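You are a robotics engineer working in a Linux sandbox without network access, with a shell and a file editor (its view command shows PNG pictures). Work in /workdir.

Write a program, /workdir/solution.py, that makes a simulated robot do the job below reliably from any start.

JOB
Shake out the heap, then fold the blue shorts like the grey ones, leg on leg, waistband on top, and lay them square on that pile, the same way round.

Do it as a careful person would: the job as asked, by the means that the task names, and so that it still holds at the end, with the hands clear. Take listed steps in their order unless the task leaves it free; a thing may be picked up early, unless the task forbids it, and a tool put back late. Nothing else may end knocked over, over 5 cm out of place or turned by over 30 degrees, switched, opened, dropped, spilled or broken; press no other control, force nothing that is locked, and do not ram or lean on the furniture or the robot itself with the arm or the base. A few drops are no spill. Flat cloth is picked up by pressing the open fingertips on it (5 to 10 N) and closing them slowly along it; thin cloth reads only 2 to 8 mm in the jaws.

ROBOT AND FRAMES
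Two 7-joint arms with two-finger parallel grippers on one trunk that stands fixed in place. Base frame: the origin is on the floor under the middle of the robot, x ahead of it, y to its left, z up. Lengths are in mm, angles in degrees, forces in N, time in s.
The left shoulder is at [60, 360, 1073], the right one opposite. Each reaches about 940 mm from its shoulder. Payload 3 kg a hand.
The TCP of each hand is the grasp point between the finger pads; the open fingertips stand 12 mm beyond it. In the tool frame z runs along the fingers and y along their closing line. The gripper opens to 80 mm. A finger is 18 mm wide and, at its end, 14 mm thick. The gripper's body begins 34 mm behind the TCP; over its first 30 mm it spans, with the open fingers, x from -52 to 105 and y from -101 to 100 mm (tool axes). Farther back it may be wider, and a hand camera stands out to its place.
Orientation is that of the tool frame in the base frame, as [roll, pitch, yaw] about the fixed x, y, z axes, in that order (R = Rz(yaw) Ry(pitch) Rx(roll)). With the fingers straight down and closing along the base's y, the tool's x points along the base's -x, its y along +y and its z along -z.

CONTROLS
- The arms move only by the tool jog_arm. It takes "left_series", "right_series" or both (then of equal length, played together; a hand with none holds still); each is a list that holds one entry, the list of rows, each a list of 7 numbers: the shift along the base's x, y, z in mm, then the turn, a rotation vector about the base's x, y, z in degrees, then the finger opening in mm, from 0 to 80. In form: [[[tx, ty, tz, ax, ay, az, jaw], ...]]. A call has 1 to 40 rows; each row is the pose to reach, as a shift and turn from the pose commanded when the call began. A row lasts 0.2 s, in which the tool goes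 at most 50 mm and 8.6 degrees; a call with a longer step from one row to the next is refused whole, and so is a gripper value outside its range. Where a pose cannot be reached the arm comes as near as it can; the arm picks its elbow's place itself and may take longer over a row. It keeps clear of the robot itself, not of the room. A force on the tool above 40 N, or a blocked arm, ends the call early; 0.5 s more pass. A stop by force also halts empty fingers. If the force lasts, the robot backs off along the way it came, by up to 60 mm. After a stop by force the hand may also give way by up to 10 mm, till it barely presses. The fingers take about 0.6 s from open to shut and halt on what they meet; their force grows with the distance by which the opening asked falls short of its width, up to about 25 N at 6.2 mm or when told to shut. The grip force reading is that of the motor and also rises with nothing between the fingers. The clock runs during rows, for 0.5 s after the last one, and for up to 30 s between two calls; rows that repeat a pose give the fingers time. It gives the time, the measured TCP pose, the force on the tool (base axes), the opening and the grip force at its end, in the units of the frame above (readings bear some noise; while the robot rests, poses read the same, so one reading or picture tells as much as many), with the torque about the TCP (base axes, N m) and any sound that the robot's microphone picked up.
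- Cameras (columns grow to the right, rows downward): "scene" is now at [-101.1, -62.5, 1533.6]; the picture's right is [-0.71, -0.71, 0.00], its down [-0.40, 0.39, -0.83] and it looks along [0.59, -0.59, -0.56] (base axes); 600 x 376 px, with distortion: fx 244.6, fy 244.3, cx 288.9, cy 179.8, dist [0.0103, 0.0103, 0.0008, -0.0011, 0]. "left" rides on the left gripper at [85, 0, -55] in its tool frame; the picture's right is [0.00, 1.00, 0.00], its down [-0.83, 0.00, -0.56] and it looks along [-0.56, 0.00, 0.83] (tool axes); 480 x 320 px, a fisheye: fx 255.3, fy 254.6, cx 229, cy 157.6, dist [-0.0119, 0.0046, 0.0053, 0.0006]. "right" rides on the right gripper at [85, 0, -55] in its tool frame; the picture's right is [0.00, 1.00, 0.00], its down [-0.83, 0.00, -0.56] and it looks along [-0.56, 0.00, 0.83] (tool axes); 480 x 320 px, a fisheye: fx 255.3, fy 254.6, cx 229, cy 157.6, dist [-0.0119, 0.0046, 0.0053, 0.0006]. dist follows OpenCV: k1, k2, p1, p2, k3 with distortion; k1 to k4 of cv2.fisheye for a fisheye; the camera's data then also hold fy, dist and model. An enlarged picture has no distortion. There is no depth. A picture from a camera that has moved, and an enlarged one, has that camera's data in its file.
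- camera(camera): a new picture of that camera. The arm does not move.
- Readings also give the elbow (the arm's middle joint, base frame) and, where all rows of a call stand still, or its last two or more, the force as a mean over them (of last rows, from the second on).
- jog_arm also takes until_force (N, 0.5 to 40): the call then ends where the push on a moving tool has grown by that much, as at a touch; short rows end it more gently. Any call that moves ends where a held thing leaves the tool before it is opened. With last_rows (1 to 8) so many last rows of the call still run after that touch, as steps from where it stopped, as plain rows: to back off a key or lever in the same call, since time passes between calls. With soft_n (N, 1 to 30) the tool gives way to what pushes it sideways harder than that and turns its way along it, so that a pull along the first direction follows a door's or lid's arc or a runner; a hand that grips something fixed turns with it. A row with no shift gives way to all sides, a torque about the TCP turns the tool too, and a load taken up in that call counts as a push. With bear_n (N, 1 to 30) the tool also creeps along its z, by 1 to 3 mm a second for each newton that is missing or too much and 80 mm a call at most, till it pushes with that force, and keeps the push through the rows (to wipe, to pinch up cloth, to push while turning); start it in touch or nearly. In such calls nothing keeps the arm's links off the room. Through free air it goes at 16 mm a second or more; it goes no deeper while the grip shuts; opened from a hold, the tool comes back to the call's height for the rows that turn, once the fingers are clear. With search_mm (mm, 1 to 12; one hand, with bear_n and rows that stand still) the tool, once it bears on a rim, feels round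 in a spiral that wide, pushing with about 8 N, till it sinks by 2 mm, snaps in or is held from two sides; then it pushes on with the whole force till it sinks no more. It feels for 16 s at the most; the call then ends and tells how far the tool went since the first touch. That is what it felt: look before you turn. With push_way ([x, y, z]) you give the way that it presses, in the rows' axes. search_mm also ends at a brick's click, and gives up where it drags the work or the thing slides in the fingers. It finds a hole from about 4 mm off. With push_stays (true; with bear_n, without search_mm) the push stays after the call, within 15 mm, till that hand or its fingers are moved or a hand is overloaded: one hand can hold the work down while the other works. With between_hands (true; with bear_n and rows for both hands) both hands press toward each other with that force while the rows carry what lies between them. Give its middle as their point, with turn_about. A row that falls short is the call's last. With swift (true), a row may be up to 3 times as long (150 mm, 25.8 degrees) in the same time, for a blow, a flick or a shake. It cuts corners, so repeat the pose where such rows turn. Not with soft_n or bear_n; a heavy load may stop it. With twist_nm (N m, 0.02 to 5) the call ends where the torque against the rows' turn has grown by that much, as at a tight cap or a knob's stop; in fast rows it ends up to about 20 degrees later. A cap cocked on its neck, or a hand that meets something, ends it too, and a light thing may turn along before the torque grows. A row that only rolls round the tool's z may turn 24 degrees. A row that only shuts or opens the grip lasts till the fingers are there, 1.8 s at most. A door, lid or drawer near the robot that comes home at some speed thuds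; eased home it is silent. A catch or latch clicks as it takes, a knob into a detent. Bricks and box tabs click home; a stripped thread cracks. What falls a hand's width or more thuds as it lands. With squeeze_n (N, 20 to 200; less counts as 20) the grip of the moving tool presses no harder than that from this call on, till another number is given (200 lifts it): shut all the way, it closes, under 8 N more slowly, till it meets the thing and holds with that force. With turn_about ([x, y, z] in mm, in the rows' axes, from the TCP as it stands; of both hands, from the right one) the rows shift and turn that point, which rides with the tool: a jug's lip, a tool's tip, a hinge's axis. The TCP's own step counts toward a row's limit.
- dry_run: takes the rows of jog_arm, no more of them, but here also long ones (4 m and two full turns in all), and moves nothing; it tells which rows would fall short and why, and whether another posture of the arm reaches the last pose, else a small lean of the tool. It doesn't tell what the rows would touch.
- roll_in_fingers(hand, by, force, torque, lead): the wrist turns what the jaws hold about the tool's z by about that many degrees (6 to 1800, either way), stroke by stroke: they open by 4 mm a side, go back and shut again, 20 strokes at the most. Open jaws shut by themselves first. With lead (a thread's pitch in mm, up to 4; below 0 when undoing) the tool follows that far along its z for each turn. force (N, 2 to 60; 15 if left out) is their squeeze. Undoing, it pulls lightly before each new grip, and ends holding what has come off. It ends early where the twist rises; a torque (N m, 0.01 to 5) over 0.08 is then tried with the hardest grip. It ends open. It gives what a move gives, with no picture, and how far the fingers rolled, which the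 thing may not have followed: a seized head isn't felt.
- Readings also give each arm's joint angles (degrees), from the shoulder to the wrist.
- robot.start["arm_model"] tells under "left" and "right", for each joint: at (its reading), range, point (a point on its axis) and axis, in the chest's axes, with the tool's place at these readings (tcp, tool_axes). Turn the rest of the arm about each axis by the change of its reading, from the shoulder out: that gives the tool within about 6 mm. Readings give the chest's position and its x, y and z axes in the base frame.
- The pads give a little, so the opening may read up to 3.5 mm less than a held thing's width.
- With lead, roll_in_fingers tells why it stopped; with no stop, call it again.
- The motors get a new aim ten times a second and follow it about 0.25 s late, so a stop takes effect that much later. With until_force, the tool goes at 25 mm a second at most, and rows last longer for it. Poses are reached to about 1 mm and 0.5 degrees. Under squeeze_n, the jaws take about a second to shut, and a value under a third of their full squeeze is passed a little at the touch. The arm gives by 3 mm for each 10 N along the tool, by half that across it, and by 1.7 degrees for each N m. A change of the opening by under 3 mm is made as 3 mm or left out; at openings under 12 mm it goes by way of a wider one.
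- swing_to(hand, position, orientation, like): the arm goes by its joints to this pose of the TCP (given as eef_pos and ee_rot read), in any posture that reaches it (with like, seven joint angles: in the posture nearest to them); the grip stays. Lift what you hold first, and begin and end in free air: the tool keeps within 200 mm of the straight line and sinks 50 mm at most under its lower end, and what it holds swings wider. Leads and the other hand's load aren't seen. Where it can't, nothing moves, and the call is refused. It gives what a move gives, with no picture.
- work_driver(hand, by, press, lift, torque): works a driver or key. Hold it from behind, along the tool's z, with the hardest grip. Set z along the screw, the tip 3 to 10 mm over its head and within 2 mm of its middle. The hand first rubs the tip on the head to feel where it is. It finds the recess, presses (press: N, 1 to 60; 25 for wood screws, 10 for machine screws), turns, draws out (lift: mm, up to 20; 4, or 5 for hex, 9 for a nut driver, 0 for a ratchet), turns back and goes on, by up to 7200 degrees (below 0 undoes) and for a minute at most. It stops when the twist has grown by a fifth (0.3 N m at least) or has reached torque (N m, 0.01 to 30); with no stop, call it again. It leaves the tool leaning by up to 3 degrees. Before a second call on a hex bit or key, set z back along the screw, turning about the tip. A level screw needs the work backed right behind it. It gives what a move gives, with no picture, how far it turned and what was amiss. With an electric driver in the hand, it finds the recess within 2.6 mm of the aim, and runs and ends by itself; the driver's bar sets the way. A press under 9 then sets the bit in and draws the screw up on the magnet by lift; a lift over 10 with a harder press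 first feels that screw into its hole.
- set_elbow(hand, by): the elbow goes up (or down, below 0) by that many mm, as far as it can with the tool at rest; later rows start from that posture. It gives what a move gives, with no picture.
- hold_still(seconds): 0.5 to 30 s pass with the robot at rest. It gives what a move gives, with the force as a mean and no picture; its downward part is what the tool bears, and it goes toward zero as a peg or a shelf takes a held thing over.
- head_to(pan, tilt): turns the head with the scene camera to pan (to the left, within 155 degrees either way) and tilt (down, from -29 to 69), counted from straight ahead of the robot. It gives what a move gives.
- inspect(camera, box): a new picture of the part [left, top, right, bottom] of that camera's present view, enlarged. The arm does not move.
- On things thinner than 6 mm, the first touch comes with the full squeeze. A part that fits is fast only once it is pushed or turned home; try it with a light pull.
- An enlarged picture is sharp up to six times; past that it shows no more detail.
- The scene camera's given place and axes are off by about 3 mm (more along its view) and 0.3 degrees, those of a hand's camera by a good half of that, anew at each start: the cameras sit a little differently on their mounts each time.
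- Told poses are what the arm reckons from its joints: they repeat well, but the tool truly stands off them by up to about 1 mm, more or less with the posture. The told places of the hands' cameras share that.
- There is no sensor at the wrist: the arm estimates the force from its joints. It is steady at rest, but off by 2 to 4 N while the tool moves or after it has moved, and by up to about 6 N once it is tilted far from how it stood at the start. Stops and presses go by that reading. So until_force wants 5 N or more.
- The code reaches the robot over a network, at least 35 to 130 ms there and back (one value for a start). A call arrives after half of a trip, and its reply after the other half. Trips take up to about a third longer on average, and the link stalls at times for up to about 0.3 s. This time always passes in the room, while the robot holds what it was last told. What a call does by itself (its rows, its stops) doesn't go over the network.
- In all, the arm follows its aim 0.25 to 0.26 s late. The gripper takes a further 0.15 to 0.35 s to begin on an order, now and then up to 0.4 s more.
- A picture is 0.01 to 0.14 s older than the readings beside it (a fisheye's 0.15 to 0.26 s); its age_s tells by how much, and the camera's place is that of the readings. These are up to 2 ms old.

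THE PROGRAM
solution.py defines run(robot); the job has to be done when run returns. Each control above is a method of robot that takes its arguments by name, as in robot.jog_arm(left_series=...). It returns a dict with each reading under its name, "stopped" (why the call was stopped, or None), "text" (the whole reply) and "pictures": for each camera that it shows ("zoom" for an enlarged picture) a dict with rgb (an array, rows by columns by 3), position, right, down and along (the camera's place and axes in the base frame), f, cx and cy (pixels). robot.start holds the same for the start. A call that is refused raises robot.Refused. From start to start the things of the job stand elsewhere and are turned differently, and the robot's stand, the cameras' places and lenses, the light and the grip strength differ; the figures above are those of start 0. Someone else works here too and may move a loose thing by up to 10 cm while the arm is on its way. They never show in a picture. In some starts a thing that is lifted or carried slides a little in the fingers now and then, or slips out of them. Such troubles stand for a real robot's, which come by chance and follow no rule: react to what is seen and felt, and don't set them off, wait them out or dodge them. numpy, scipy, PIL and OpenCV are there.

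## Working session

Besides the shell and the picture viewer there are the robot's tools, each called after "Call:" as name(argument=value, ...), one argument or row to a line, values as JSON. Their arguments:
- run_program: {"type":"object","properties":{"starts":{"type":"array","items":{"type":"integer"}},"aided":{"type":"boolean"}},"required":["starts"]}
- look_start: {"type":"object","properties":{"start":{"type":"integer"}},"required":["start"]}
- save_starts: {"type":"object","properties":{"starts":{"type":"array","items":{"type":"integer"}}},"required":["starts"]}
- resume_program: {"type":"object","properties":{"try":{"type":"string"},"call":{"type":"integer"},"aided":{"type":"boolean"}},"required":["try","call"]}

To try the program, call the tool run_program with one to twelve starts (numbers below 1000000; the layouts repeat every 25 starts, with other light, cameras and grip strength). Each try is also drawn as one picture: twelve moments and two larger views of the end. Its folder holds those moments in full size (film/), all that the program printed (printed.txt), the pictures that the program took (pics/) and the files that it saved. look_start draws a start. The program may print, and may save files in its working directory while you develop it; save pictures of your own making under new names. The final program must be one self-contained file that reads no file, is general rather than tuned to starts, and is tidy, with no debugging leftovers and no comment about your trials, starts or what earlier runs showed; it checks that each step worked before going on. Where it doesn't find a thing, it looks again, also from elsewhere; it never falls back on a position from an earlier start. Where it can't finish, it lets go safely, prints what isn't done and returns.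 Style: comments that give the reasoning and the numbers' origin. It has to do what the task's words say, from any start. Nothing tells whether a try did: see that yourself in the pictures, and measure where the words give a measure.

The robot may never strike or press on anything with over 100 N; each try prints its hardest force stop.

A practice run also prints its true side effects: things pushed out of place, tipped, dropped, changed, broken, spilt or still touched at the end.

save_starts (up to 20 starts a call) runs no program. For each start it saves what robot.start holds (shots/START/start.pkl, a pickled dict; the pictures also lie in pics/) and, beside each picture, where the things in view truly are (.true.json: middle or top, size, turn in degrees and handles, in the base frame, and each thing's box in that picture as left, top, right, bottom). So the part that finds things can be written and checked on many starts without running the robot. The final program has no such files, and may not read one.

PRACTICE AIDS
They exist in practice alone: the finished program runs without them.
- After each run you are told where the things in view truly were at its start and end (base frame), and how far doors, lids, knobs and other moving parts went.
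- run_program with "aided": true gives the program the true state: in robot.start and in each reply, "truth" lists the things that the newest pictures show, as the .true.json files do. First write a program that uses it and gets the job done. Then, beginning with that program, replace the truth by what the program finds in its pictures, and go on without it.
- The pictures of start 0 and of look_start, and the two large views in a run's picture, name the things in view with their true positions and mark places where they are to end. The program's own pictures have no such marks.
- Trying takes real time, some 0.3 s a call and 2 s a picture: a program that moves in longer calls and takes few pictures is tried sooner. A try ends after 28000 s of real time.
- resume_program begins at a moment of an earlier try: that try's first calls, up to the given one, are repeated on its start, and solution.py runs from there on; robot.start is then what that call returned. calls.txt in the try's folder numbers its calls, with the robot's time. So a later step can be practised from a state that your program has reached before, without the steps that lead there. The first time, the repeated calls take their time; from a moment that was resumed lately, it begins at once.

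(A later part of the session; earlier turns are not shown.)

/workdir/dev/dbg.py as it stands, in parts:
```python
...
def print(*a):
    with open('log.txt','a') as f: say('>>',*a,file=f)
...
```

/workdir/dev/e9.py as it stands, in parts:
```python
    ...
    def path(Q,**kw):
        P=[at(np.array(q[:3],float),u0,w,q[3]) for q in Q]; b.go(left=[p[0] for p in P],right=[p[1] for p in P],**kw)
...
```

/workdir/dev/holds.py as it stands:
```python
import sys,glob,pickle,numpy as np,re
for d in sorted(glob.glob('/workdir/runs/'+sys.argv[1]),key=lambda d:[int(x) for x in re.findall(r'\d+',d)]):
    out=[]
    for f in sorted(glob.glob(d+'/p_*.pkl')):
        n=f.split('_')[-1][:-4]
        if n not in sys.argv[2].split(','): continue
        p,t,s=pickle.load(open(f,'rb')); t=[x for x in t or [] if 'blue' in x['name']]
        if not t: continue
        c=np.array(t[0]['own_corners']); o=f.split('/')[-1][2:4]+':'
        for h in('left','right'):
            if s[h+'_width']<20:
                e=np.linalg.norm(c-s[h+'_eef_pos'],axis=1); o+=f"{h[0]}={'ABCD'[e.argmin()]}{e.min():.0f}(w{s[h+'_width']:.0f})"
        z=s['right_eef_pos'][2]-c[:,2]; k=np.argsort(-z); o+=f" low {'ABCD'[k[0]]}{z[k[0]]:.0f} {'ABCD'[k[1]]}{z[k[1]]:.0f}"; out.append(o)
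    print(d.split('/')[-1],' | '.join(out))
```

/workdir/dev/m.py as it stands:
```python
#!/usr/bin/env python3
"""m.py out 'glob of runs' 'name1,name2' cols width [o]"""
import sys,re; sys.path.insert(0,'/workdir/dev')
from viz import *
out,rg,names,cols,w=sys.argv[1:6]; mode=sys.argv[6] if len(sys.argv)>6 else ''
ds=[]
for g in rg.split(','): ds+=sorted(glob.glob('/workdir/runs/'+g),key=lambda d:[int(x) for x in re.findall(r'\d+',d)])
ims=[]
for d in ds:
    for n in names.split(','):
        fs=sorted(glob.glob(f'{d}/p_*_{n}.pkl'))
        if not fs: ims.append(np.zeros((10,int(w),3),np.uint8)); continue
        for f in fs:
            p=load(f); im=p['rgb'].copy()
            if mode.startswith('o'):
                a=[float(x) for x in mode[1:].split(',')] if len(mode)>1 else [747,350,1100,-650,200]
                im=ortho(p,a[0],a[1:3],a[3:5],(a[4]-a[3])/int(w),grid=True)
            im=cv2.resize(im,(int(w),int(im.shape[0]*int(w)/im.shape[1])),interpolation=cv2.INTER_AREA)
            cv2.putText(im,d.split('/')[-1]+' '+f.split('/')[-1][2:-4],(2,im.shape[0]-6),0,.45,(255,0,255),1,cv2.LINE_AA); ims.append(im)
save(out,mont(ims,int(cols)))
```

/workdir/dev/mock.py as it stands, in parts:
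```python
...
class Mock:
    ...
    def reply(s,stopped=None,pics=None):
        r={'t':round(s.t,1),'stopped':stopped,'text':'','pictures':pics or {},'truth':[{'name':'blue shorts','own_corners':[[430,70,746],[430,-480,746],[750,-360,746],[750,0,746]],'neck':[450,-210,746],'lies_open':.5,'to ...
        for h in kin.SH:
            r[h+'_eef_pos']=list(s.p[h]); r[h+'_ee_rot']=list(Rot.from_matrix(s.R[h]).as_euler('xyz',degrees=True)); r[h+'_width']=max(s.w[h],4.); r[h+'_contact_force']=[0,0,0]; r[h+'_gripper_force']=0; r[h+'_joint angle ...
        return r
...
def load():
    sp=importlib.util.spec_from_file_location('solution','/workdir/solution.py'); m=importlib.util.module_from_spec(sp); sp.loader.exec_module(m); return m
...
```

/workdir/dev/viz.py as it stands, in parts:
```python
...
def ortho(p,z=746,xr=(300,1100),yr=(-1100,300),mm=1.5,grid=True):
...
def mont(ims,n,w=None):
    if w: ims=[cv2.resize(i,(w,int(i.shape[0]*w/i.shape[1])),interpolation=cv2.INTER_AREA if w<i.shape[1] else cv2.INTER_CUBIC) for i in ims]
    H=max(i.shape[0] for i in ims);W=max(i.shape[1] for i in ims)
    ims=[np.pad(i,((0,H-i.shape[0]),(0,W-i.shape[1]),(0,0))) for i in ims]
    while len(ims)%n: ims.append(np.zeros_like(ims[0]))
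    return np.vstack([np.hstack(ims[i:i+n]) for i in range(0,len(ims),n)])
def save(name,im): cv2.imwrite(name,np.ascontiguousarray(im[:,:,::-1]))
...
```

```bash
cd /workdir; python3 dev/holds.py '018*' hang,holdbyhems | cut -c1-420; for i in 0 1 2 3 4 5 6 7 8 9 10 11; do grep -h ">> " runs/018_start$i/log.txt | cut -c1-130; done; python3 dev/m.py v1.png '018_start[68]' open,foldlegonleg,takefoldedband,lifted,foldacross,landed,landedR,dragontopile,dragontopileR 5 400
```

```text
018_start0 04:r=B193(w5) low A451 D414 | 06:r=A102(w8) low B594 C521 | 08:l=B15(w4)r=A96(w7) low C389 D265
018_start1 04:r=B189(w6) low A451 D410 | 06:r=A115(w5) low B576 C510 | 08:l=C27(w3)r=A92(w5) low D157 A31 | 09:r=A121(w5) low B595 C526 | 11:r=B34(w5) low A629 D293 | 13:l=A19(w3)r=B32(w5) low D203 B23
018_start2 04:r=B189(w6) low A449 D406 | 06:r=A80(w6) low B601 C526 | 08:l=B24(w4)r=A74(w6) low C397 D249
018_start3 04:r=B188(w6) low A451 D416 | 06:r=A98(w6) low B583 C516 | 08:l=C38(w8)r=A95(w5) low B349 D191 | 09:r=A102(w5) low B590 C532 | 11:r=B111(w8) low A593 D525 | 13:l=D7(w4)r=B88(w7) low A446 C214
018_start4 04:r=B185(w6) low A449 D415 | 06:r=A120(w4) low B579 C508 | 08:l=B30(w4)r=A102(w5) low C361 D239
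018_start5 04:r=B183(w5) low A452 D415 | 06:r=A97(w4) low B592 C514 | 08:l=B38(w4)r=A101(w4) low C345 D276
018_start6 04:r=B201(w4) low A453 D437 | 06:r=D23(w4) low B645 A441 | 08:l=B19(w5)r=D23(w4) low A407 C230 | 10:l=B18(w5)r=A12(w5) low D408 C376
018_start7 04:r=B188(w5) low A449 D410 | 06:r=A124(w6) low B587 C523 | 08:l=B31(w4)r=A115(w5) low C376 A58
018_start8 04:r=B186(w6) low A447 D406 | 06:r=A40(w4) low B675 C636 | 08:l=B34(w3)r=A42(w4) low C374 D366
018_start9 04:r=B189(w5) low A451 D417
018_start10 04:r=B189(w5) low A451 D412 | 06:r=A88(w5) low B603 C553 | 08:l=B23(w6)r=A86(w5) low C386 D340 | 09:r=A92(w5) low B626 C560 | 11:r=B25(w3) low A680 D654 | 13:l=A27(w3)r=B25(w3) low D410 C404
018_start11 04:r=B188(w5) low A449 D409 | 06:r=A116(w4) low B589 C520 | 08:l=C14(w4)r=A104(w4) low D180 A71 | 09:r=A119(w4) low B606 C540 | 11:r=B31(w5) low A663 D628
>> variant 0 {'SEAM_DROP': 60, 'TILT': 0, 'BAND_BITE': (20, 70), 'DRAG_HEIGHT': 65, 'DRAG_BITE': (13, 46)}
>> heap at [ 634.         -361.03431803]
>> hanging from one hand: 535 mm long
>> hanging from one hand: 669 mm long
>> two corners held: 540 mm apart, hanging 498 mm deep, 222 mm wide at the bottom, lowest 10 mm off the middle
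>> far corners [ 585. -572.] [ 575. -600.]: 30 mm apart
>> trouble: the far edge is only 30 mm wide
>> STOP restart
>> variant 1 {'SEAM_DROP': 78, 'TILT': 0, 'BAND_BITE': (15, 56), 'DRAG_HEIGHT': 65, 'DRAG_BITE': (13, 46)}
>> heap at [ 637.         -362.77073991]
>> hanging from one hand: 535 mm long
>> hanging from one hand: 591 mm long
>> two corners held: 482 mm apart, hanging 246 mm deep, 429 mm wide at the bottom, lowest -162 mm off the middle
>> hanging from one hand: 600 mm long
>> hanging from one hand: 636 mm long
>> two corners held: 600 mm apart, hanging 210 mm deep, 468 mm wide at the bottom, lowest -279 mm off the middle
>> STOP slow
>> variant 2 {'SEAM_DROP': 60, 'TILT': 12, 'BAND_BITE': (26, 80), 'DRAG_HEIGHT': 65, 'DRAG_BITE': (13, 46)}
>> heap at [ 634.         -360.36925647]
>> hanging from one hand: 535 mm long
>> hanging from one hand: 639 mm long
>> two corners held: 534 mm apart, hanging 468 mm deep, 219 mm wide at the bottom, lowest 14 mm off the middle
>> far corners [759. -62.] [ 687. -424.]: 369 mm apart
>> trouble: the cloth at [736. -76.] is out of the left hand's reach
>> STOP restart
>> variant 3 {'SEAM_DROP': 78, 'TILT': 12, 'BAND_BITE': (20, 70), 'DRAG_HEIGHT': 65, 'DRAG_BITE': (13, 46)}
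>> heap at [ 635.        -361.9750143]
>> hanging from one hand: 535 mm long
>> hanging from one hand: 573 mm long
>> two corners held: 478 mm apart, hanging 462 mm deep, 138 mm wide at the bottom, lowest 137 mm off the middle
>> hanging from one hand: 558 mm long
>> hanging from one hand: 621 mm long
>> two corners held: 501 mm apart, hanging 465 mm deep, 240 mm wide at the bottom, lowest 66 mm off the middle
>> STOP slow
>> variant 4 {'SEAM_DROP': 60, 'TILT': 0, 'BAND_BITE': (15, 56), 'DRAG_HEIGHT': 95, 'DRAG_BITE': (13, 46)}
>> heap at [ 631.         -361.27381832]
>> hanging from one hand: 535 mm long
>> hanging from one hand: 660 mm long
>> two corners held: 538 mm apart, hanging 471 mm deep, 237 mm wide at the bottom, lowest -12 mm off the middle
>> trouble: the blue shorts are not in view
>> STOP restart
>> variant 5 {'SEAM_DROP': 78, 'TILT': 0, 'BAND_BITE': (26, 80), 'DRAG_HEIGHT': 95, 'DRAG_BITE': (13, 46)}
>> heap at [ 631.         -360.40196078]
>> hanging from one hand: 534 mm long
>> hanging from one hand: 654 mm long
>> two corners held: 567 mm apart, hanging 531 mm deep, 144 mm wide at the bottom, lowest -40 mm off the middle
>> trouble: the blue shorts are not in view
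>> STOP restart
>> variant 6 {'SEAM_DROP': 60, 'TILT': 12, 'BAND_BITE': (20, 70), 'DRAG_HEIGHT': 95, 'DRAG_BITE': (13, 46)}
>> heap at [ 631.         -361.64363738]
>> hanging from one hand: 501 mm long
>> hanging from one hand: 705 mm long
>> two corners held: 584 mm apart, hanging 504 mm deep, 150 mm wide at the bottom, lowest -150 mm off the middle
>> two corners held: 636 mm apart, hanging 432 mm deep, 339 mm wide at the bottom, lowest 17 mm off the middle
>> far corners [745.  -8.] [ 743. -360.]: 352 mm apart
>> waistband held: 332 mm between the hands
>> waistband lies 356 mm wide at [699.  70.] [ 713. -286.]
>> folded waistband: 174 mm wide at [ 709. -108.] [ 709. -282.]
>> folded waistband held: 137 mm between the hands
>> pile at [ 603.5 -779.4   14. ], contrast 0.65
>> folded shorts at [ 599.3 -182.8   -2.4], edges out by [  0. -14.  -2.   2.] (near, right, far, left)
>> on the pile: off by [ -2.2 -17.5   8.5], edges out by [ 23. -22.  -9.  -9.]
>> variant 7 {'SEAM_DROP': 78, 'TILT': 12, 'BAND_BITE': (15, 56), 'DRAG_HEIGHT': 95, 'DRAG_BITE': (13, 46)}
>> heap at [ 633.         -360.25781608]
>> hanging from one hand: 535 mm long
>> hanging from one hand: 642 mm long
>> two corners held: 546 mm apart, hanging 459 mm deep, 135 mm wide at the bottom, lowest 21 mm off the middle
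>> far corners [731. -78.] [ 729. -144.]: 66 mm apart
>> trouble: the far edge is only 66 mm wide
>> STOP restart
>> variant 8 {'SEAM_DROP': 60, 'TILT': 0, 'BAND_BITE': (26, 80), 'DRAG_HEIGHT': 65, 'DRAG_BITE': (28, 80)}
>> heap at [ 634.         -362.51005587]
>> hanging from one hand: 535 mm long
>> hanging from one hand: 705 mm long
>> two corners held: 619 mm apart, hanging 471 mm deep, 300 mm wide at the bottom, lowest 23 mm off the middle
>> far corners [729.  12.] [ 753. -348.]: 361 mm apart
>> waistband held: 337 mm between the hands
>> waistband lies 367 mm wide at [691.  76.] [ 713. -290.]
>> folded waistband: 169 mm wide at [ 695. -100.] [ 727. -266.]
>> folded waistband held: 134 mm between the hands
>> pile at [ 608.1 -709.2   12.3], contrast 0.61
>> folded shorts at [ 604.4 -133.2  -23.9], edges out by [90.  6.  7. -0.] (near, right, far, left)
>> on the pile: off by [-28.9  -9.    6.9], edges out by [57. 24. -7.  3.]
>> variant 9 {'SEAM_DROP': 78, 'TILT': 0, 'BAND_BITE': (20, 70), 'DRAG_HEIGHT': 65, 'DRAG_BITE': (28, 80)}
>> heap at [ 635.         -363.68652561]
>> hanging from one hand: 516 mm long
>> trouble: stopped in row 12 (right hand): the held thing left the tool; the commanded pose is now th
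>> heap at [ 552.         -169.08143395]
>> STOP restart
>> variant 10 {'SEAM_DROP': 60, 'TILT': 12, 'BAND_BITE': (15, 56), 'DRAG_HEIGHT': 65, 'DRAG_BITE': (28, 80)}
>> heap at [ 633.        -364.2566774]
>> hanging from one hand: 535 mm long
>> hanging from one hand: 705 mm long
>> two corners held: 511 mm apart, hanging 519 mm deep, 276 mm wide at the bottom, lowest -11 mm off the middle
>> hanging from one hand: 687 mm long
>> hanging from one hand: 705 mm long
>> two corners held: 648 mm apart, hanging 489 mm deep, 294 mm wide at the bottom, lowest -36 mm off the middle
>> far corners [775. -46.] [ 699. -406.]: 368 mm apart
>> trouble: the cloth at [752. -59.] is out of the left hand's reach
>> STOP restart
>> variant 11 {'SEAM_DROP': 78, 'TILT': 12, 'BAND_BITE': (26, 80), 'DRAG_HEIGHT': 65, 'DRAG_BITE': (28, 80)}
>> heap at [ 633.         -364.24374658]
>> hanging from one hand: 535 mm long
>> hanging from one hand: 621 mm long
>> two corners held: 502 mm apart, hanging 219 mm deep, 498 mm wide at the bottom, lowest -205 mm off the middle
>> hanging from one hand: 600 mm long
>> hanging from one hand: 678 mm long
>> STOP slow
```

View /workdir/v1.png

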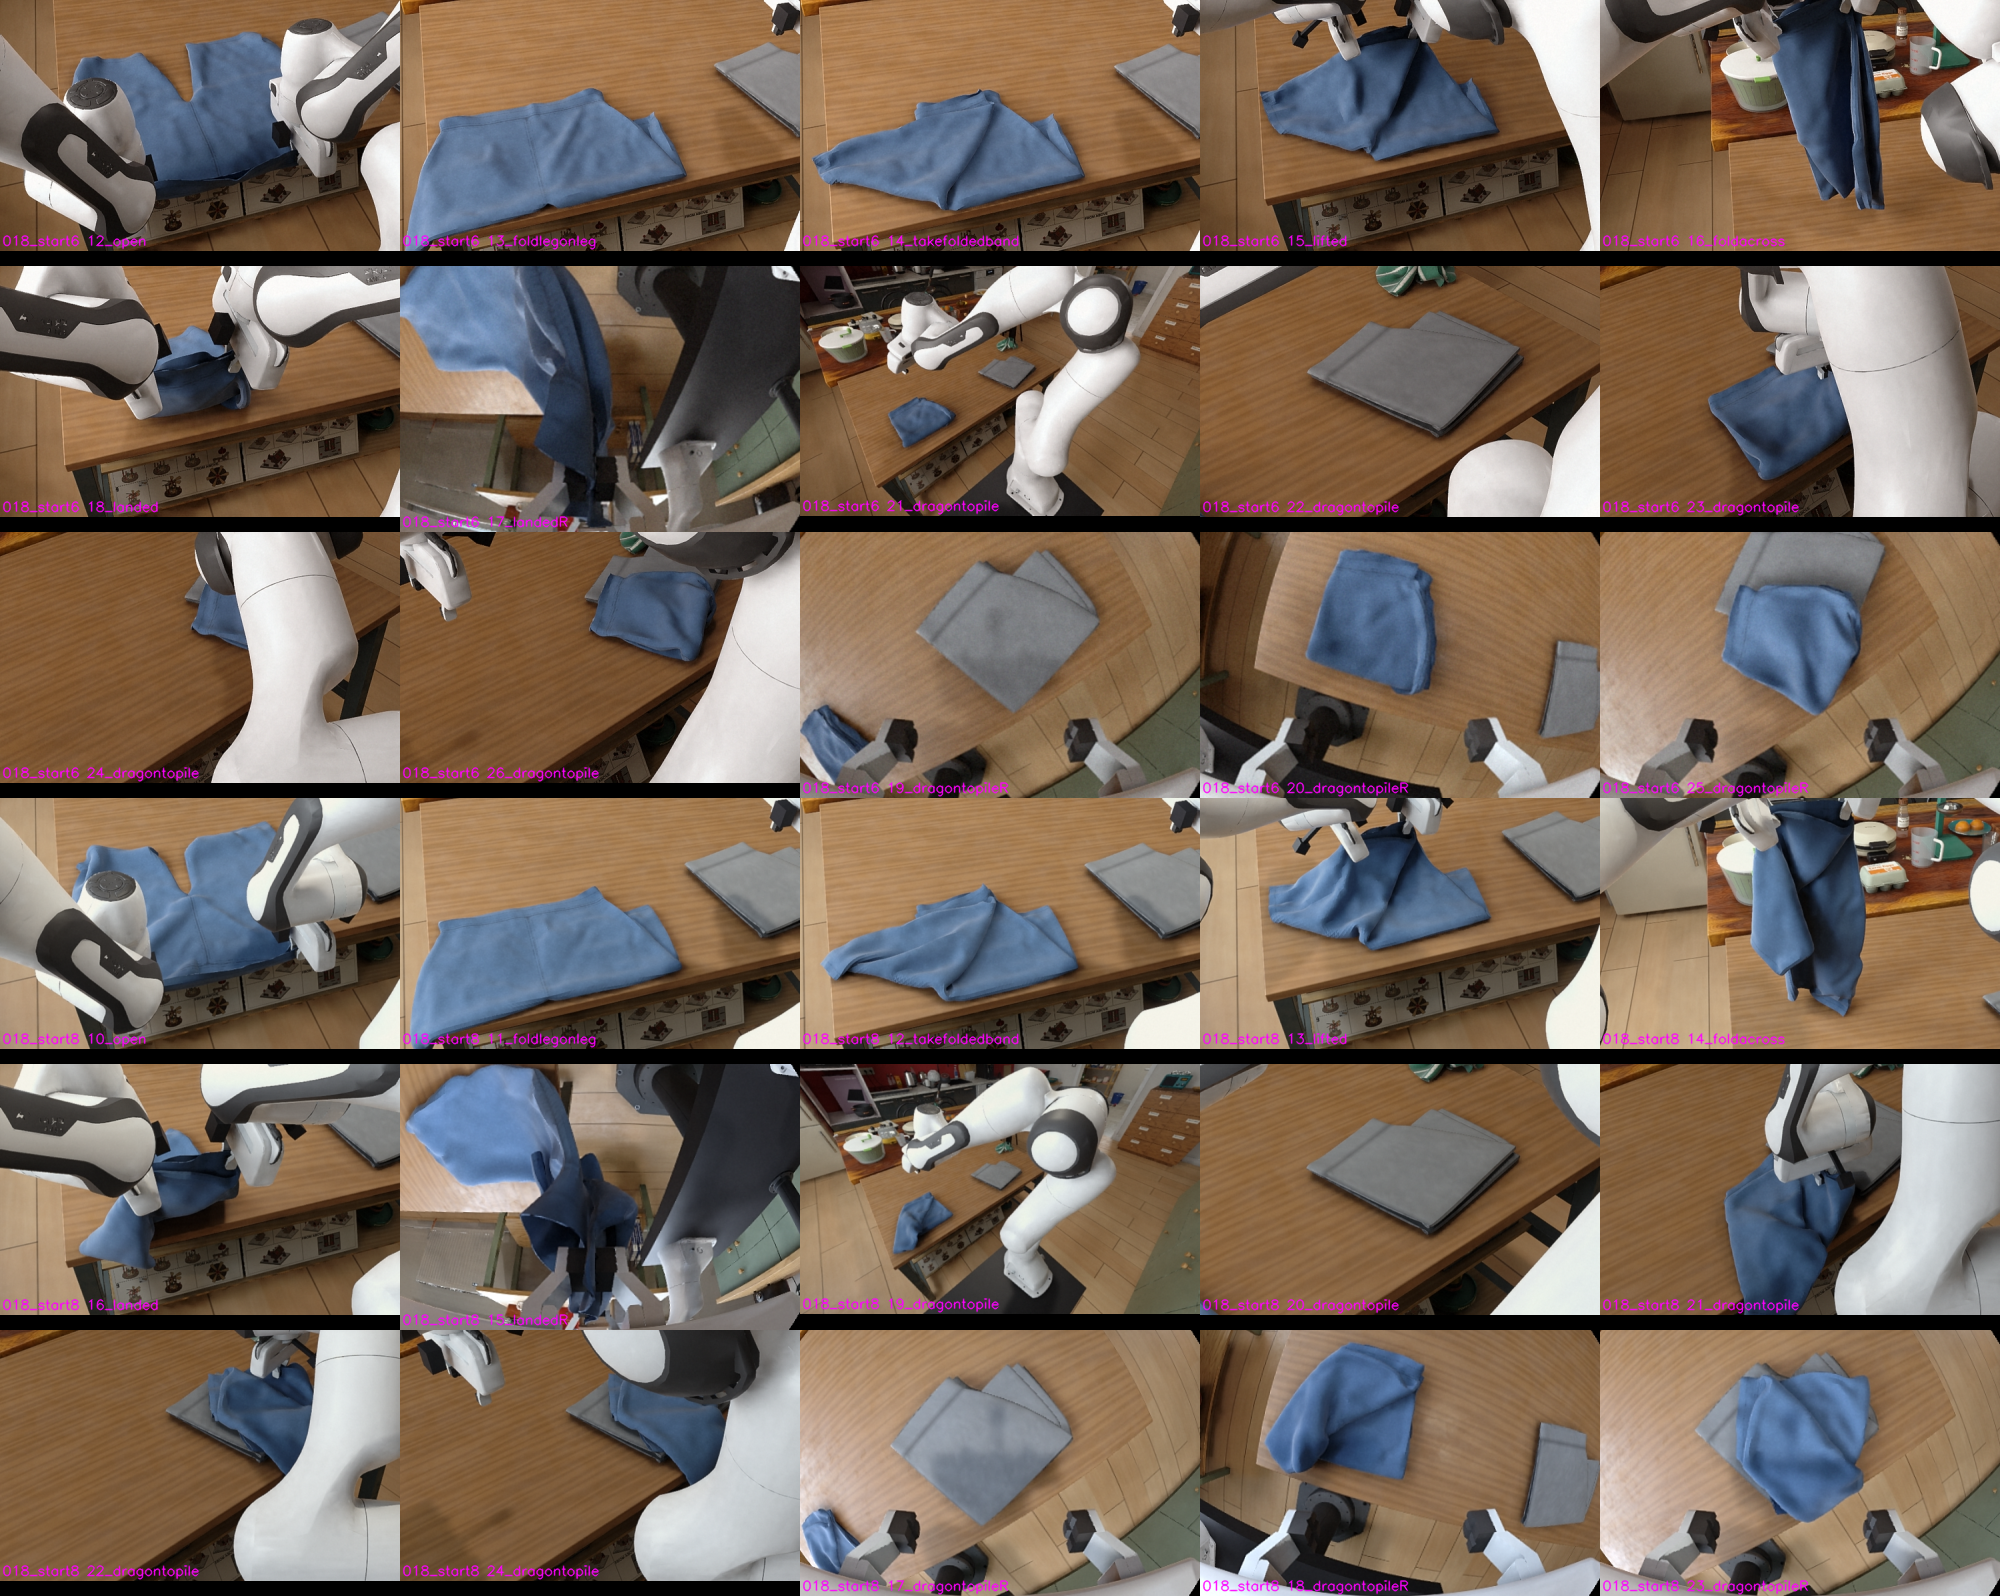

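```bash
cd /workdir; cat > dev/piles.py <<'E'
import sys,glob,pickle,re
for d in sorted(glob.glob('/workdir/runs/'+sys.argv[1]),key=lambda d:[int(x) for x in re.findall(r'\d+',d)]):
    last=None; o=[]
    for f in sorted(glob.glob(d+'/p_*.pkl')):
        t=[(x['centre'],x['yaw']) for x in pickle.load(open(f,'rb'))[1] or [] if 'grey' in x['name'] and x['centre'][2]>762]
        if t and t!=last: o.append((f.split('/')[-1][2:-4],t)); last=t
    print(d.split('/')[-1],o)
E
python3 dev/piles.py '018*'; sed -n '/fold_leg_on_leg/,$p' runs/018_start6/log.txt | cut -c1-200; grep -n "left the" -B6 -A3 runs/018_start9/log.txt | cut -c1-200
cat > /tmp/t.py <<'E'
import sys; sys.path.insert(0,'dev'); from viz import *; import main as M
ims=[]
for k in range(12):
    f=sorted(glob.glob(f'runs/018_start{k}/p_*_taketip.pkl'))[0]; p,t,s=pickle.load(open(f,'rb'))
    im=ortho(p,748,(400,760),(-520,120),1.3); c=np.array([x for x in t if 'blue' in x['name']][0]['own_corners'])
    for n,q in zip('ABCD',c): cv2.putText(im,n,(int((120-q[1])/1.3)-5,int((760-q[0])/1.3)+5),0,.6,(255,0,0),2)
    ims.append(im)
save('v1.png',mont(ims,4))
E
python3 /tmp/t.py
```

```text
018_start0 [('01_run', [([623.0, -720.0, 769.0], -83.0)])]
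018_start1 [('02_takeheap', [([621.0, -724.0, 769.0], -96.0)])]
018_start2 [('01_run', [([629.0, -800.0, 769.0], -81.0)])]
018_start3 [('01_run', [([632.0, -714.0, 769.0], -91.0)])]
018_start4 [('01_run', [([655.0, -696.0, 769.0], -91.0)])]
018_start5 [('02_takeheap', [([630.0, -800.0, 769.0], -100.0)])]
018_start6 [('02_takeheap', [([608.0, -795.0, 769.0], -75.0)]), ('24_dragontopile', [([686.0, -886.0, 769.0], -60.0)])]
018_start7 [('01_run', [([691.0, -703.0, 769.0], -76.0)])]
018_start8 [('01_run', [([612.0, -717.0, 769.0], -77.0)]), ('22_dragontopile', [([613.0, -718.0, 769.0], -77.0)])]
018_start9 [('02_takeheap', [([610.0, -813.0, 769.0], -76.0)])]
018_start10 [('02_takeheap', [([637.0, -826.0, 769.0], -90.0)])]
018_start11 [('02_takeheap', [([607.0, -729.0, 769.0], -99.0)])]
59 152.9 fold_leg_on_leg both l:[355, -26, 791] F[1, 0, -1] w3.7 r:[355, -354, 790] F[0, 3, 2] w3.1 Jr[102, -22, -115, 162, -48, 31, -56] 
60   PIC 12 open ([[753, -404, 746], [759, 10, 748], [362, -12, 782], [360, -386, 800]], 'neck', [337.0, -196.0, 797.0], 'open', 0.8, 'top', 811.0)
61 155.6 fold_leg_on_leg both l:[315, 49, 1024] F[0, -2, -2] w3.7 r:[315, -279, 1023] F[1, 1, -1] w3.1 
62 159.7 fold_leg_on_leg both l:[668, 50, 773] F[-1, -1, 0] w3.7 r:[668, -279, 774] F[-2, 1, 2] w3.1 Jr[143, -53, -134, 108, -55, 44, -49] 
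63 161.3 fold_leg_on_leg release l:[668, 49, 773] F[0, 0, 0] w50.0 r:[668, -279, 774] F[-2, 0, 1] w50.0 Jr[143, -53, -134, 108, -55, 45, -49] 
64 162.8 fold_leg_on_leg release l:[689, 49, 863] F[0, -1, -1] w50.0 r:[688, -279, 864] F[0, 2, 1] w50.0 Jr[139, -47, -125, 106, -48, 54, -54] 
65 165.8 fold_leg_on_leg park l:[480, 280, 1000] F[0, 0, 0] w80.0 r:[480, -600, 1000] F[0, 2, 1] w80.0 Jr[52, -31, -79, 134, -36, 58, -94] 
66   PIC 13 foldlegonleg ([[581, -396, 759], [537, 92, 655], [685, 66, 747], [696, -307, 754]], 'neck', [697.0, -121.0, 747.0], 'open', 0.57, 'top', 774.0)
>> waistband lies 356 mm wide at [699.  70.] [ 713. -286.]
67 170.6 fold_leg_on_leg take r:[639, 75, 782] F[-1, 0, 2] w50.0 
68 172.8 fold_leg_on_leg pinch r:[640, 76, 759] F[0, 0, 2] w50.0 8 (right hand): the force on the tool changed by as much as 
69 179.0 fold_leg_on_leg pinch r:[640, 76, 759] F[-2, -1, 6] w3.7 
70 183.3 fold_leg_on_leg go r:[652, -268, 779] F[-1, 1, 2] w2.8 
71 184.8 fold_leg_on_leg release r:[652, -268, 779] F[0, 0, 2] w39.8 
72 186.3 fold_leg_on_leg release r:[653, -298, 870] F[-1, 0, -1] w39.8 Jr[44, 35, -46, 113, 57, 57, -38] 
73 189.8 fold_leg_on_leg park r:[480, -600, 1000] F[0, 2, 1] w79.8 Jr[42, -17, -71, 136, -20, 52, -105] 
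74   PIC 14 takefoldedband ([[582, -395, 760], [592, 127, 754], [691, -254, 783], [698, -301, 753]], 'neck', [702.0, -113.0, 746.0], 'open', 0.45, 'top', 784.0)
>> folded waistband: 174 mm wide at [ 709. -108.] [ 709. -282.]
75 193.3 take_folded_band take r:[688, -264, 781] F[-1, 1, 0] w69.8 
76 195.3 take_folded_band pinch r:[689, -265, 762] F[0, 1, 3] w69.8 7 (right hand): the force on the tool changed by as much as 
77 198.9 take_folded_band pinch r:[689, -264, 763] F[-1, 2, 10] w5.0 
78 202.6 take_folded_band take l:[689, -126, 781] F[0, 0, 0] w70.0 
79 204.6 take_folded_band pinch l:[690, -127, 764] F[0, -1, 2] w70.0 7 (left hand): the force on the tool changed by as much as w
80 208.1 take_folded_band pinch l:[690, -128, 765] F[0, -2, 10] w8.3 
81 209.7 fold_across go l:[660, -126, 873] F[0, -1, -1] w7.1 r:[659, -263, 878] F[-1, 0, -1] w4.7 
82   PIC 15 lifted ([[582, -395, 760], [661, 93, 757], [662, -266, 899], [671, -296, 878]], 'neck', [661.0, -120.0, 864.0], 'open', 0.4, 'top', 899.0)
83 212.8 fold_across go l:[520, -70, 1270] F[-1, -1, -1] w6.8 r:[520, -204, 1270] F[-1, 1, 0] w4.7 
84 214.0 fold_across tighten l:[519, -65, 1270] F[0, -1, -1] w6.7 r:[519, -208, 1270] F[-1, 3, 0] w4.7 3 (right hand): the force on the tool changed by as much as 
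85 214.8 fold_across tighten l:[520, -68, 1270] F[-1, 1, -1] w6.7 r:[520, -205, 1270] F[-2, 2, 0] w4.7 
>> folded waistband held: 137 mm between the hands
86 215.6 fold_across go l:[520, -71, 1270] F[-1, 1, -1] w6.7 r:[520, -203, 1298] F[-1, -1, -3] w4.7 
87 217.9 fold_across shake l:[520, -71, 1271] F[0, -1, 0] w6.7 r:[519, -204, 1298] F[0, 2, -2] w4.7 
88 220.5 fold_across go l:[785, -69, 1234] F[-1, 2, -1] w6.7 r:[786, -204, 1262] F[0, 1, -2] w4.7 
89   PIC 16 foldacross ([[730, -263, 783], [696, -221, 826], [781, -206, 1284], [794, -238, 1261]], 'neck', [791.0, -65.0, 1227.0], 'open', 0.08, 'top', 1284.0)
90 225.2 fold_across go l:[366, -70, 995] F[-1, 0, -1] w6.6 r:[364, -207, 996] F[0, 2, 1] w4.7 
91   PIC 17 landedR ([[665, -218, 746], [575, -175, 754], [366, -207, 1018], [378, -237, 997]], 'neck', [368.0, -64.0, 986.0], 'open', 0.31, 'top', 1018.0)
92   PIC 18 landed ([[665, -218, 746], [575, -175, 754], [366, -207, 1018], [378, -237, 997]], 'neck', [368.0, -64.0, 987.0], 'open', 0.31, 'top', 1018.0)
93 229.8 fold_across go l:[699, -71, 774] F[-1, -1, -1] w6.6 r:[700, -207, 774] F[-2, 0, 5] w4.9 
94 231.2 fold_across release l:[699, -70, 773] F[0, -1, -1] w49.8 r:[700, -207, 773] F[-1, 0, 3] w50.4 
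95 232.8 fold_across release l:[720, -70, 863] F[-1, 0, -1] w49.8 r:[720, -208, 862] F[-2, 1, -1] w50.5 
96 236.0 fold_across park l:[480, 280, 1000] F[0, 0, 0] w79.8 
97 239.9 drag_onto_pile pile r:[575, -708, 1100] F[-2, 2, 1] w80.0 Jr[45, 6, -80, 121, 10, 34, -187] 
98   PIC 19 dragontopileR ([[669, -216, 746], [579, -175, 752], [729, -210, 776], [718, -245, 755]], 'neck', [717.0, -62.0, 750.0], 'open', 0.25, 'top', 798.0)
>> pile at [ 603.5 -779.4   14. ], contrast 0.65
99 243.6 drag_onto_pile folded r:[537, -211, 1101] F[-2, -1, 1] w80.0 
100   PIC 20 dragontopileR ([[669, -216, 746], [579, -175, 752], [729, -210, 776], [718, -245, 755]], 'neck', [717.0, -62.0, 750.0], 'open', 0.25, 'top', 798.0)
>> folded shorts at [ 599.3 -182.8   -2.4], edges out by [  0. -14.  -2.   2.] (near, right, far, left)
101 245.2 drag_onto_pile turn_head l:[480, 280, 1000] F[1, 1, 0] w79.8 r:[537, -211, 1101] F[-2, -1, 1] w80.0 
102   PIC 21 dragontopile ([[669, -216, 746], [579, -175, 752], [729, -210, 776], [718, -245, 755]], 'neck', [717.0, -62.0, 750.0], 'open', 0.25, 'top', 798.0)
103   PIC 22 dragontopile ([[669, -216, 746], [579, -175, 752], [729, -210, 776], [718, -245, 755]], 'neck', [717.0, -62.0, 750.0], 'open', 0.25, 'top', 798.0)
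104 251.8 drag_onto_pile take r:[586, -281, 780] F[0, 1, 2] w46.0 
105 253.7 drag_onto_pile pinch r:[586, -280, 767] F[-1, 1, 4] w46.0 6 (right hand): the force on the tool changed by as much as 
106 255.7 drag_onto_pile pinch r:[587, -280, 768] F[0, 3, 10] w7.4 
107 260.9 drag_onto_pile go r:[498, -608, 836] F[-2, 2, 0] w4.6 
108   PIC 23 dragontopile ([[574, -584, 746], [505, -515, 754], [642, -587, 769], [619, -616, 757]], 'neck', [649.0, -433.0, 748.0], 'open', 0.23, 'top', 848.0)
109 265.4 drag_onto_pile go r:[618, -877, 809] F[-2, 5, 2] w4.7 
110   PIC 24 dragontopile ([[603, -769, 778], [540, -742, 755], [726, -761, 800], [661, -761, 778]], 'neck', [641.0, -642.0, 747.0], 'open', 0.21, 'top', 833.0)
111 267.3 drag_onto_pile release r:[618, -877, 809] F[-2, 2, 0] w46.3 
112 268.9 drag_onto_pile release r:[624, -896, 917] F[-1, 1, -1] w46.3 
113 273.1 drag_onto_pile folded r:[560, -746, 1100] F[-1, 2, 1] w80.0 
114   PIC 25 dragontopileR ([[603, -769, 778], [539, -741, 755], [723, -757, 804], [661, -761, 778]], 'neck', [640.0, -639.0, 746.0], 'open', 0.22, 'top', 831.0)
>> on the pile: off by [ -2.2 -17.5   8.5], edges out by [ 23. -22.  -9.  -9.]
115 276.7 drag_onto_pile go r:[560, -280, 1050] F[0, -1, 1] w80.0 
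116   PIC 26 dragontopile ([[603, -769, 778], [539, -741, 755], [723, -757, 804], [661, -761, 778]], 'neck', [640.0, -639.0, 746.0], 'open', 0.22, 'top', 831.0)
17-14 34.0 find_hems release r:[570, -430, 815] F[-1, 0, 0] w79.7 
18-15 35.5 find_hems release r:[570, -430, 935] F[-2, 1, 0] w79.7 
19-16   PIC 5 taketip ([[521, -164, 746], [600, -378, 746], [629, -340, 746], [585, -91, 746]], 'neck', [589.0, -271.0, 747.0], 'open', 0.29, 'top', 829.0)
20-17 38.5 take_tip take r:[495, -106, 781] F[-1, 0, 0] w69.8 
21-18 40.4 take_tip pinch r:[496, -106, 765] F[0, 0, 1] w69.8 6 (right hand): the force on the tool changed by as much as 
22-19 46.5 take_tip pinch r:[496, -106, 761] F[-1, -2, 7] w5.1 
23:20 49.4 hang go r:[534, -24, 1197] F[0, 1, -1] w0.0 12 (right hand): the held thing left the tool; the commanded
24:>> trouble: stopped in row 12 (right hand): the held thing left the tool; the commanded pose is now th
25-21 50.2 put_down park l:[480, 280, 1000] F[1, 1, -2] w80.0 
26-22 54.1 put_down park r:[479, -600, 1000] F[0, 0, 0] w80.0 Jr[34, -12, -63, 136, -14, 51, -109] 
27-23 57.3 take_heap go l:[480, 280, 1000] F[0, 0, 0] w80.0 r:[481, -600, 1000] F[0, 0, -2] w80.0 Jr[20, -8, -50, 136, -8, 50, -23] 
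```

View /workdir/v1.png

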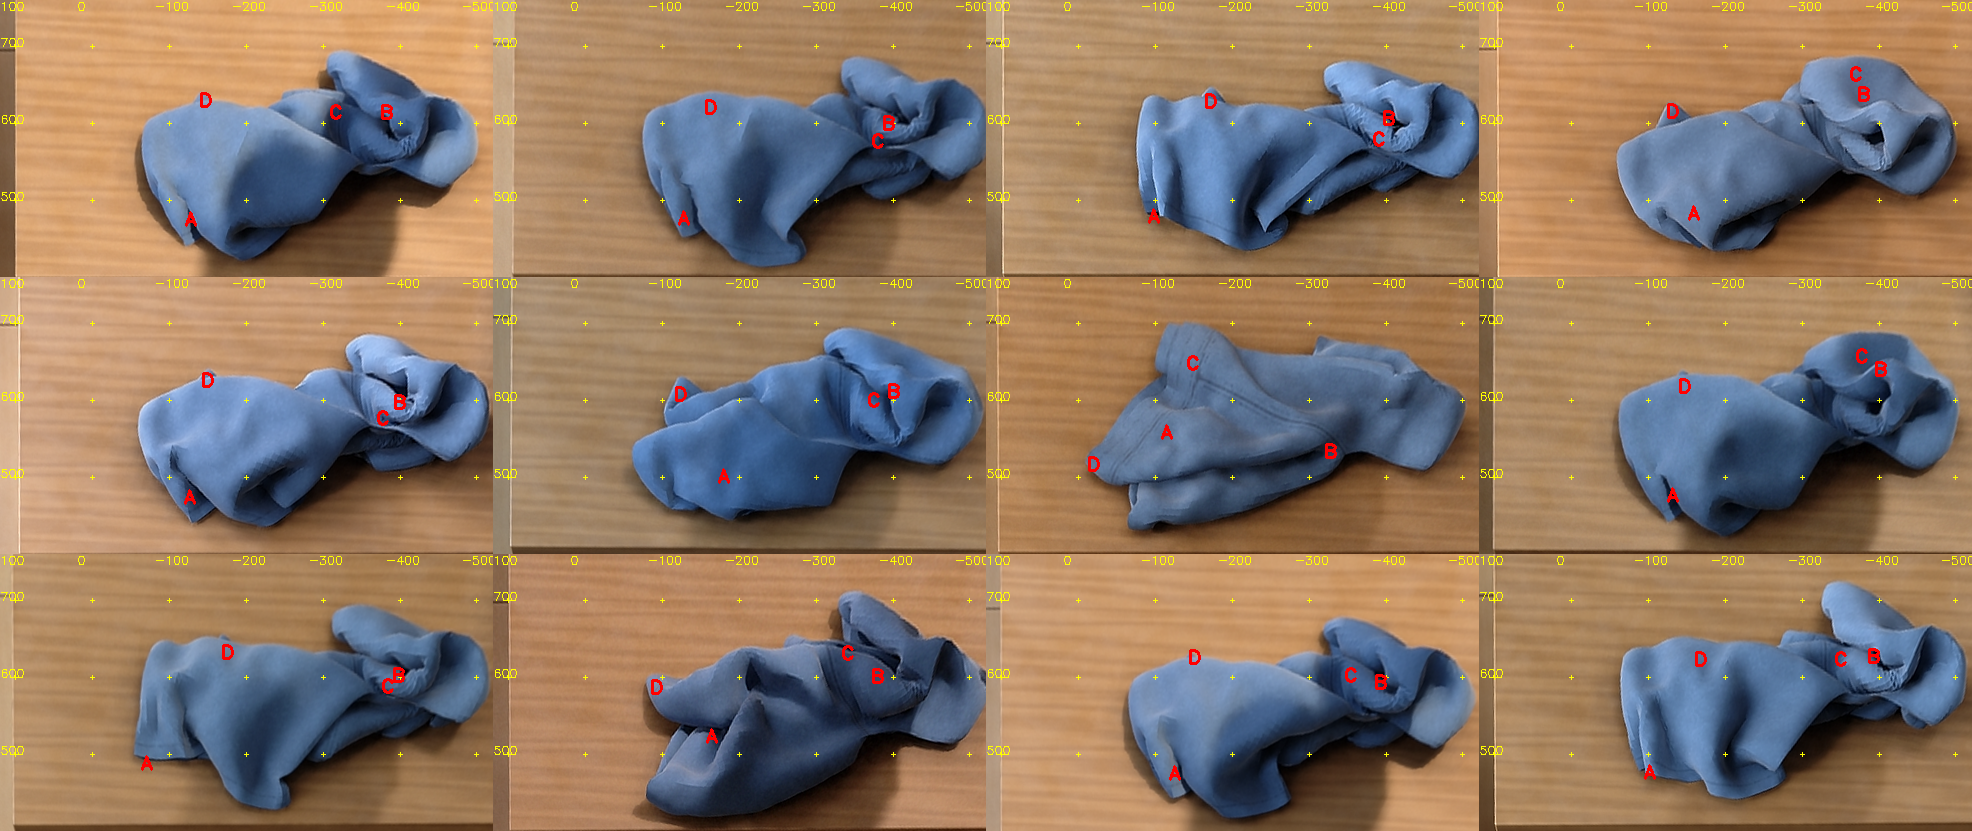

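```bash
cd /workdir; ls runs/018_start6/film; python3 - <<'E'
import sys; sys.path.insert(0,'dev'); from viz import *
d='runs/018_start6/'
ims=[ortho(load(d+'p_20_dragontopileR.pkl'),755,(400,800),(-400,0),.7),ortho(load(d+'p_25_dragontopileR.pkl'),780,(400,880),(-1060,-580),.84),ortho(load(d+'p_19_dragontopileR.pkl'),777,(400,880),(-1060,-580),.84)]
a=mont(ims,3,600)
b=mont([load(d+f'p_{n}.pkl')['rgb'] for n in('16_foldacross','23_dragontopile','26_dragontopile')],3,600)
save('v1.png',np.vstack([a,b]))
E
```

```text
00_0s.png
01_16s.png
02_36s.png
03_56s.png
04_75s.png
05_93s.png
06_125s.png
07_153s.png
08_183s.png
09_216s.png
10_245s.png
11_277s.png
```

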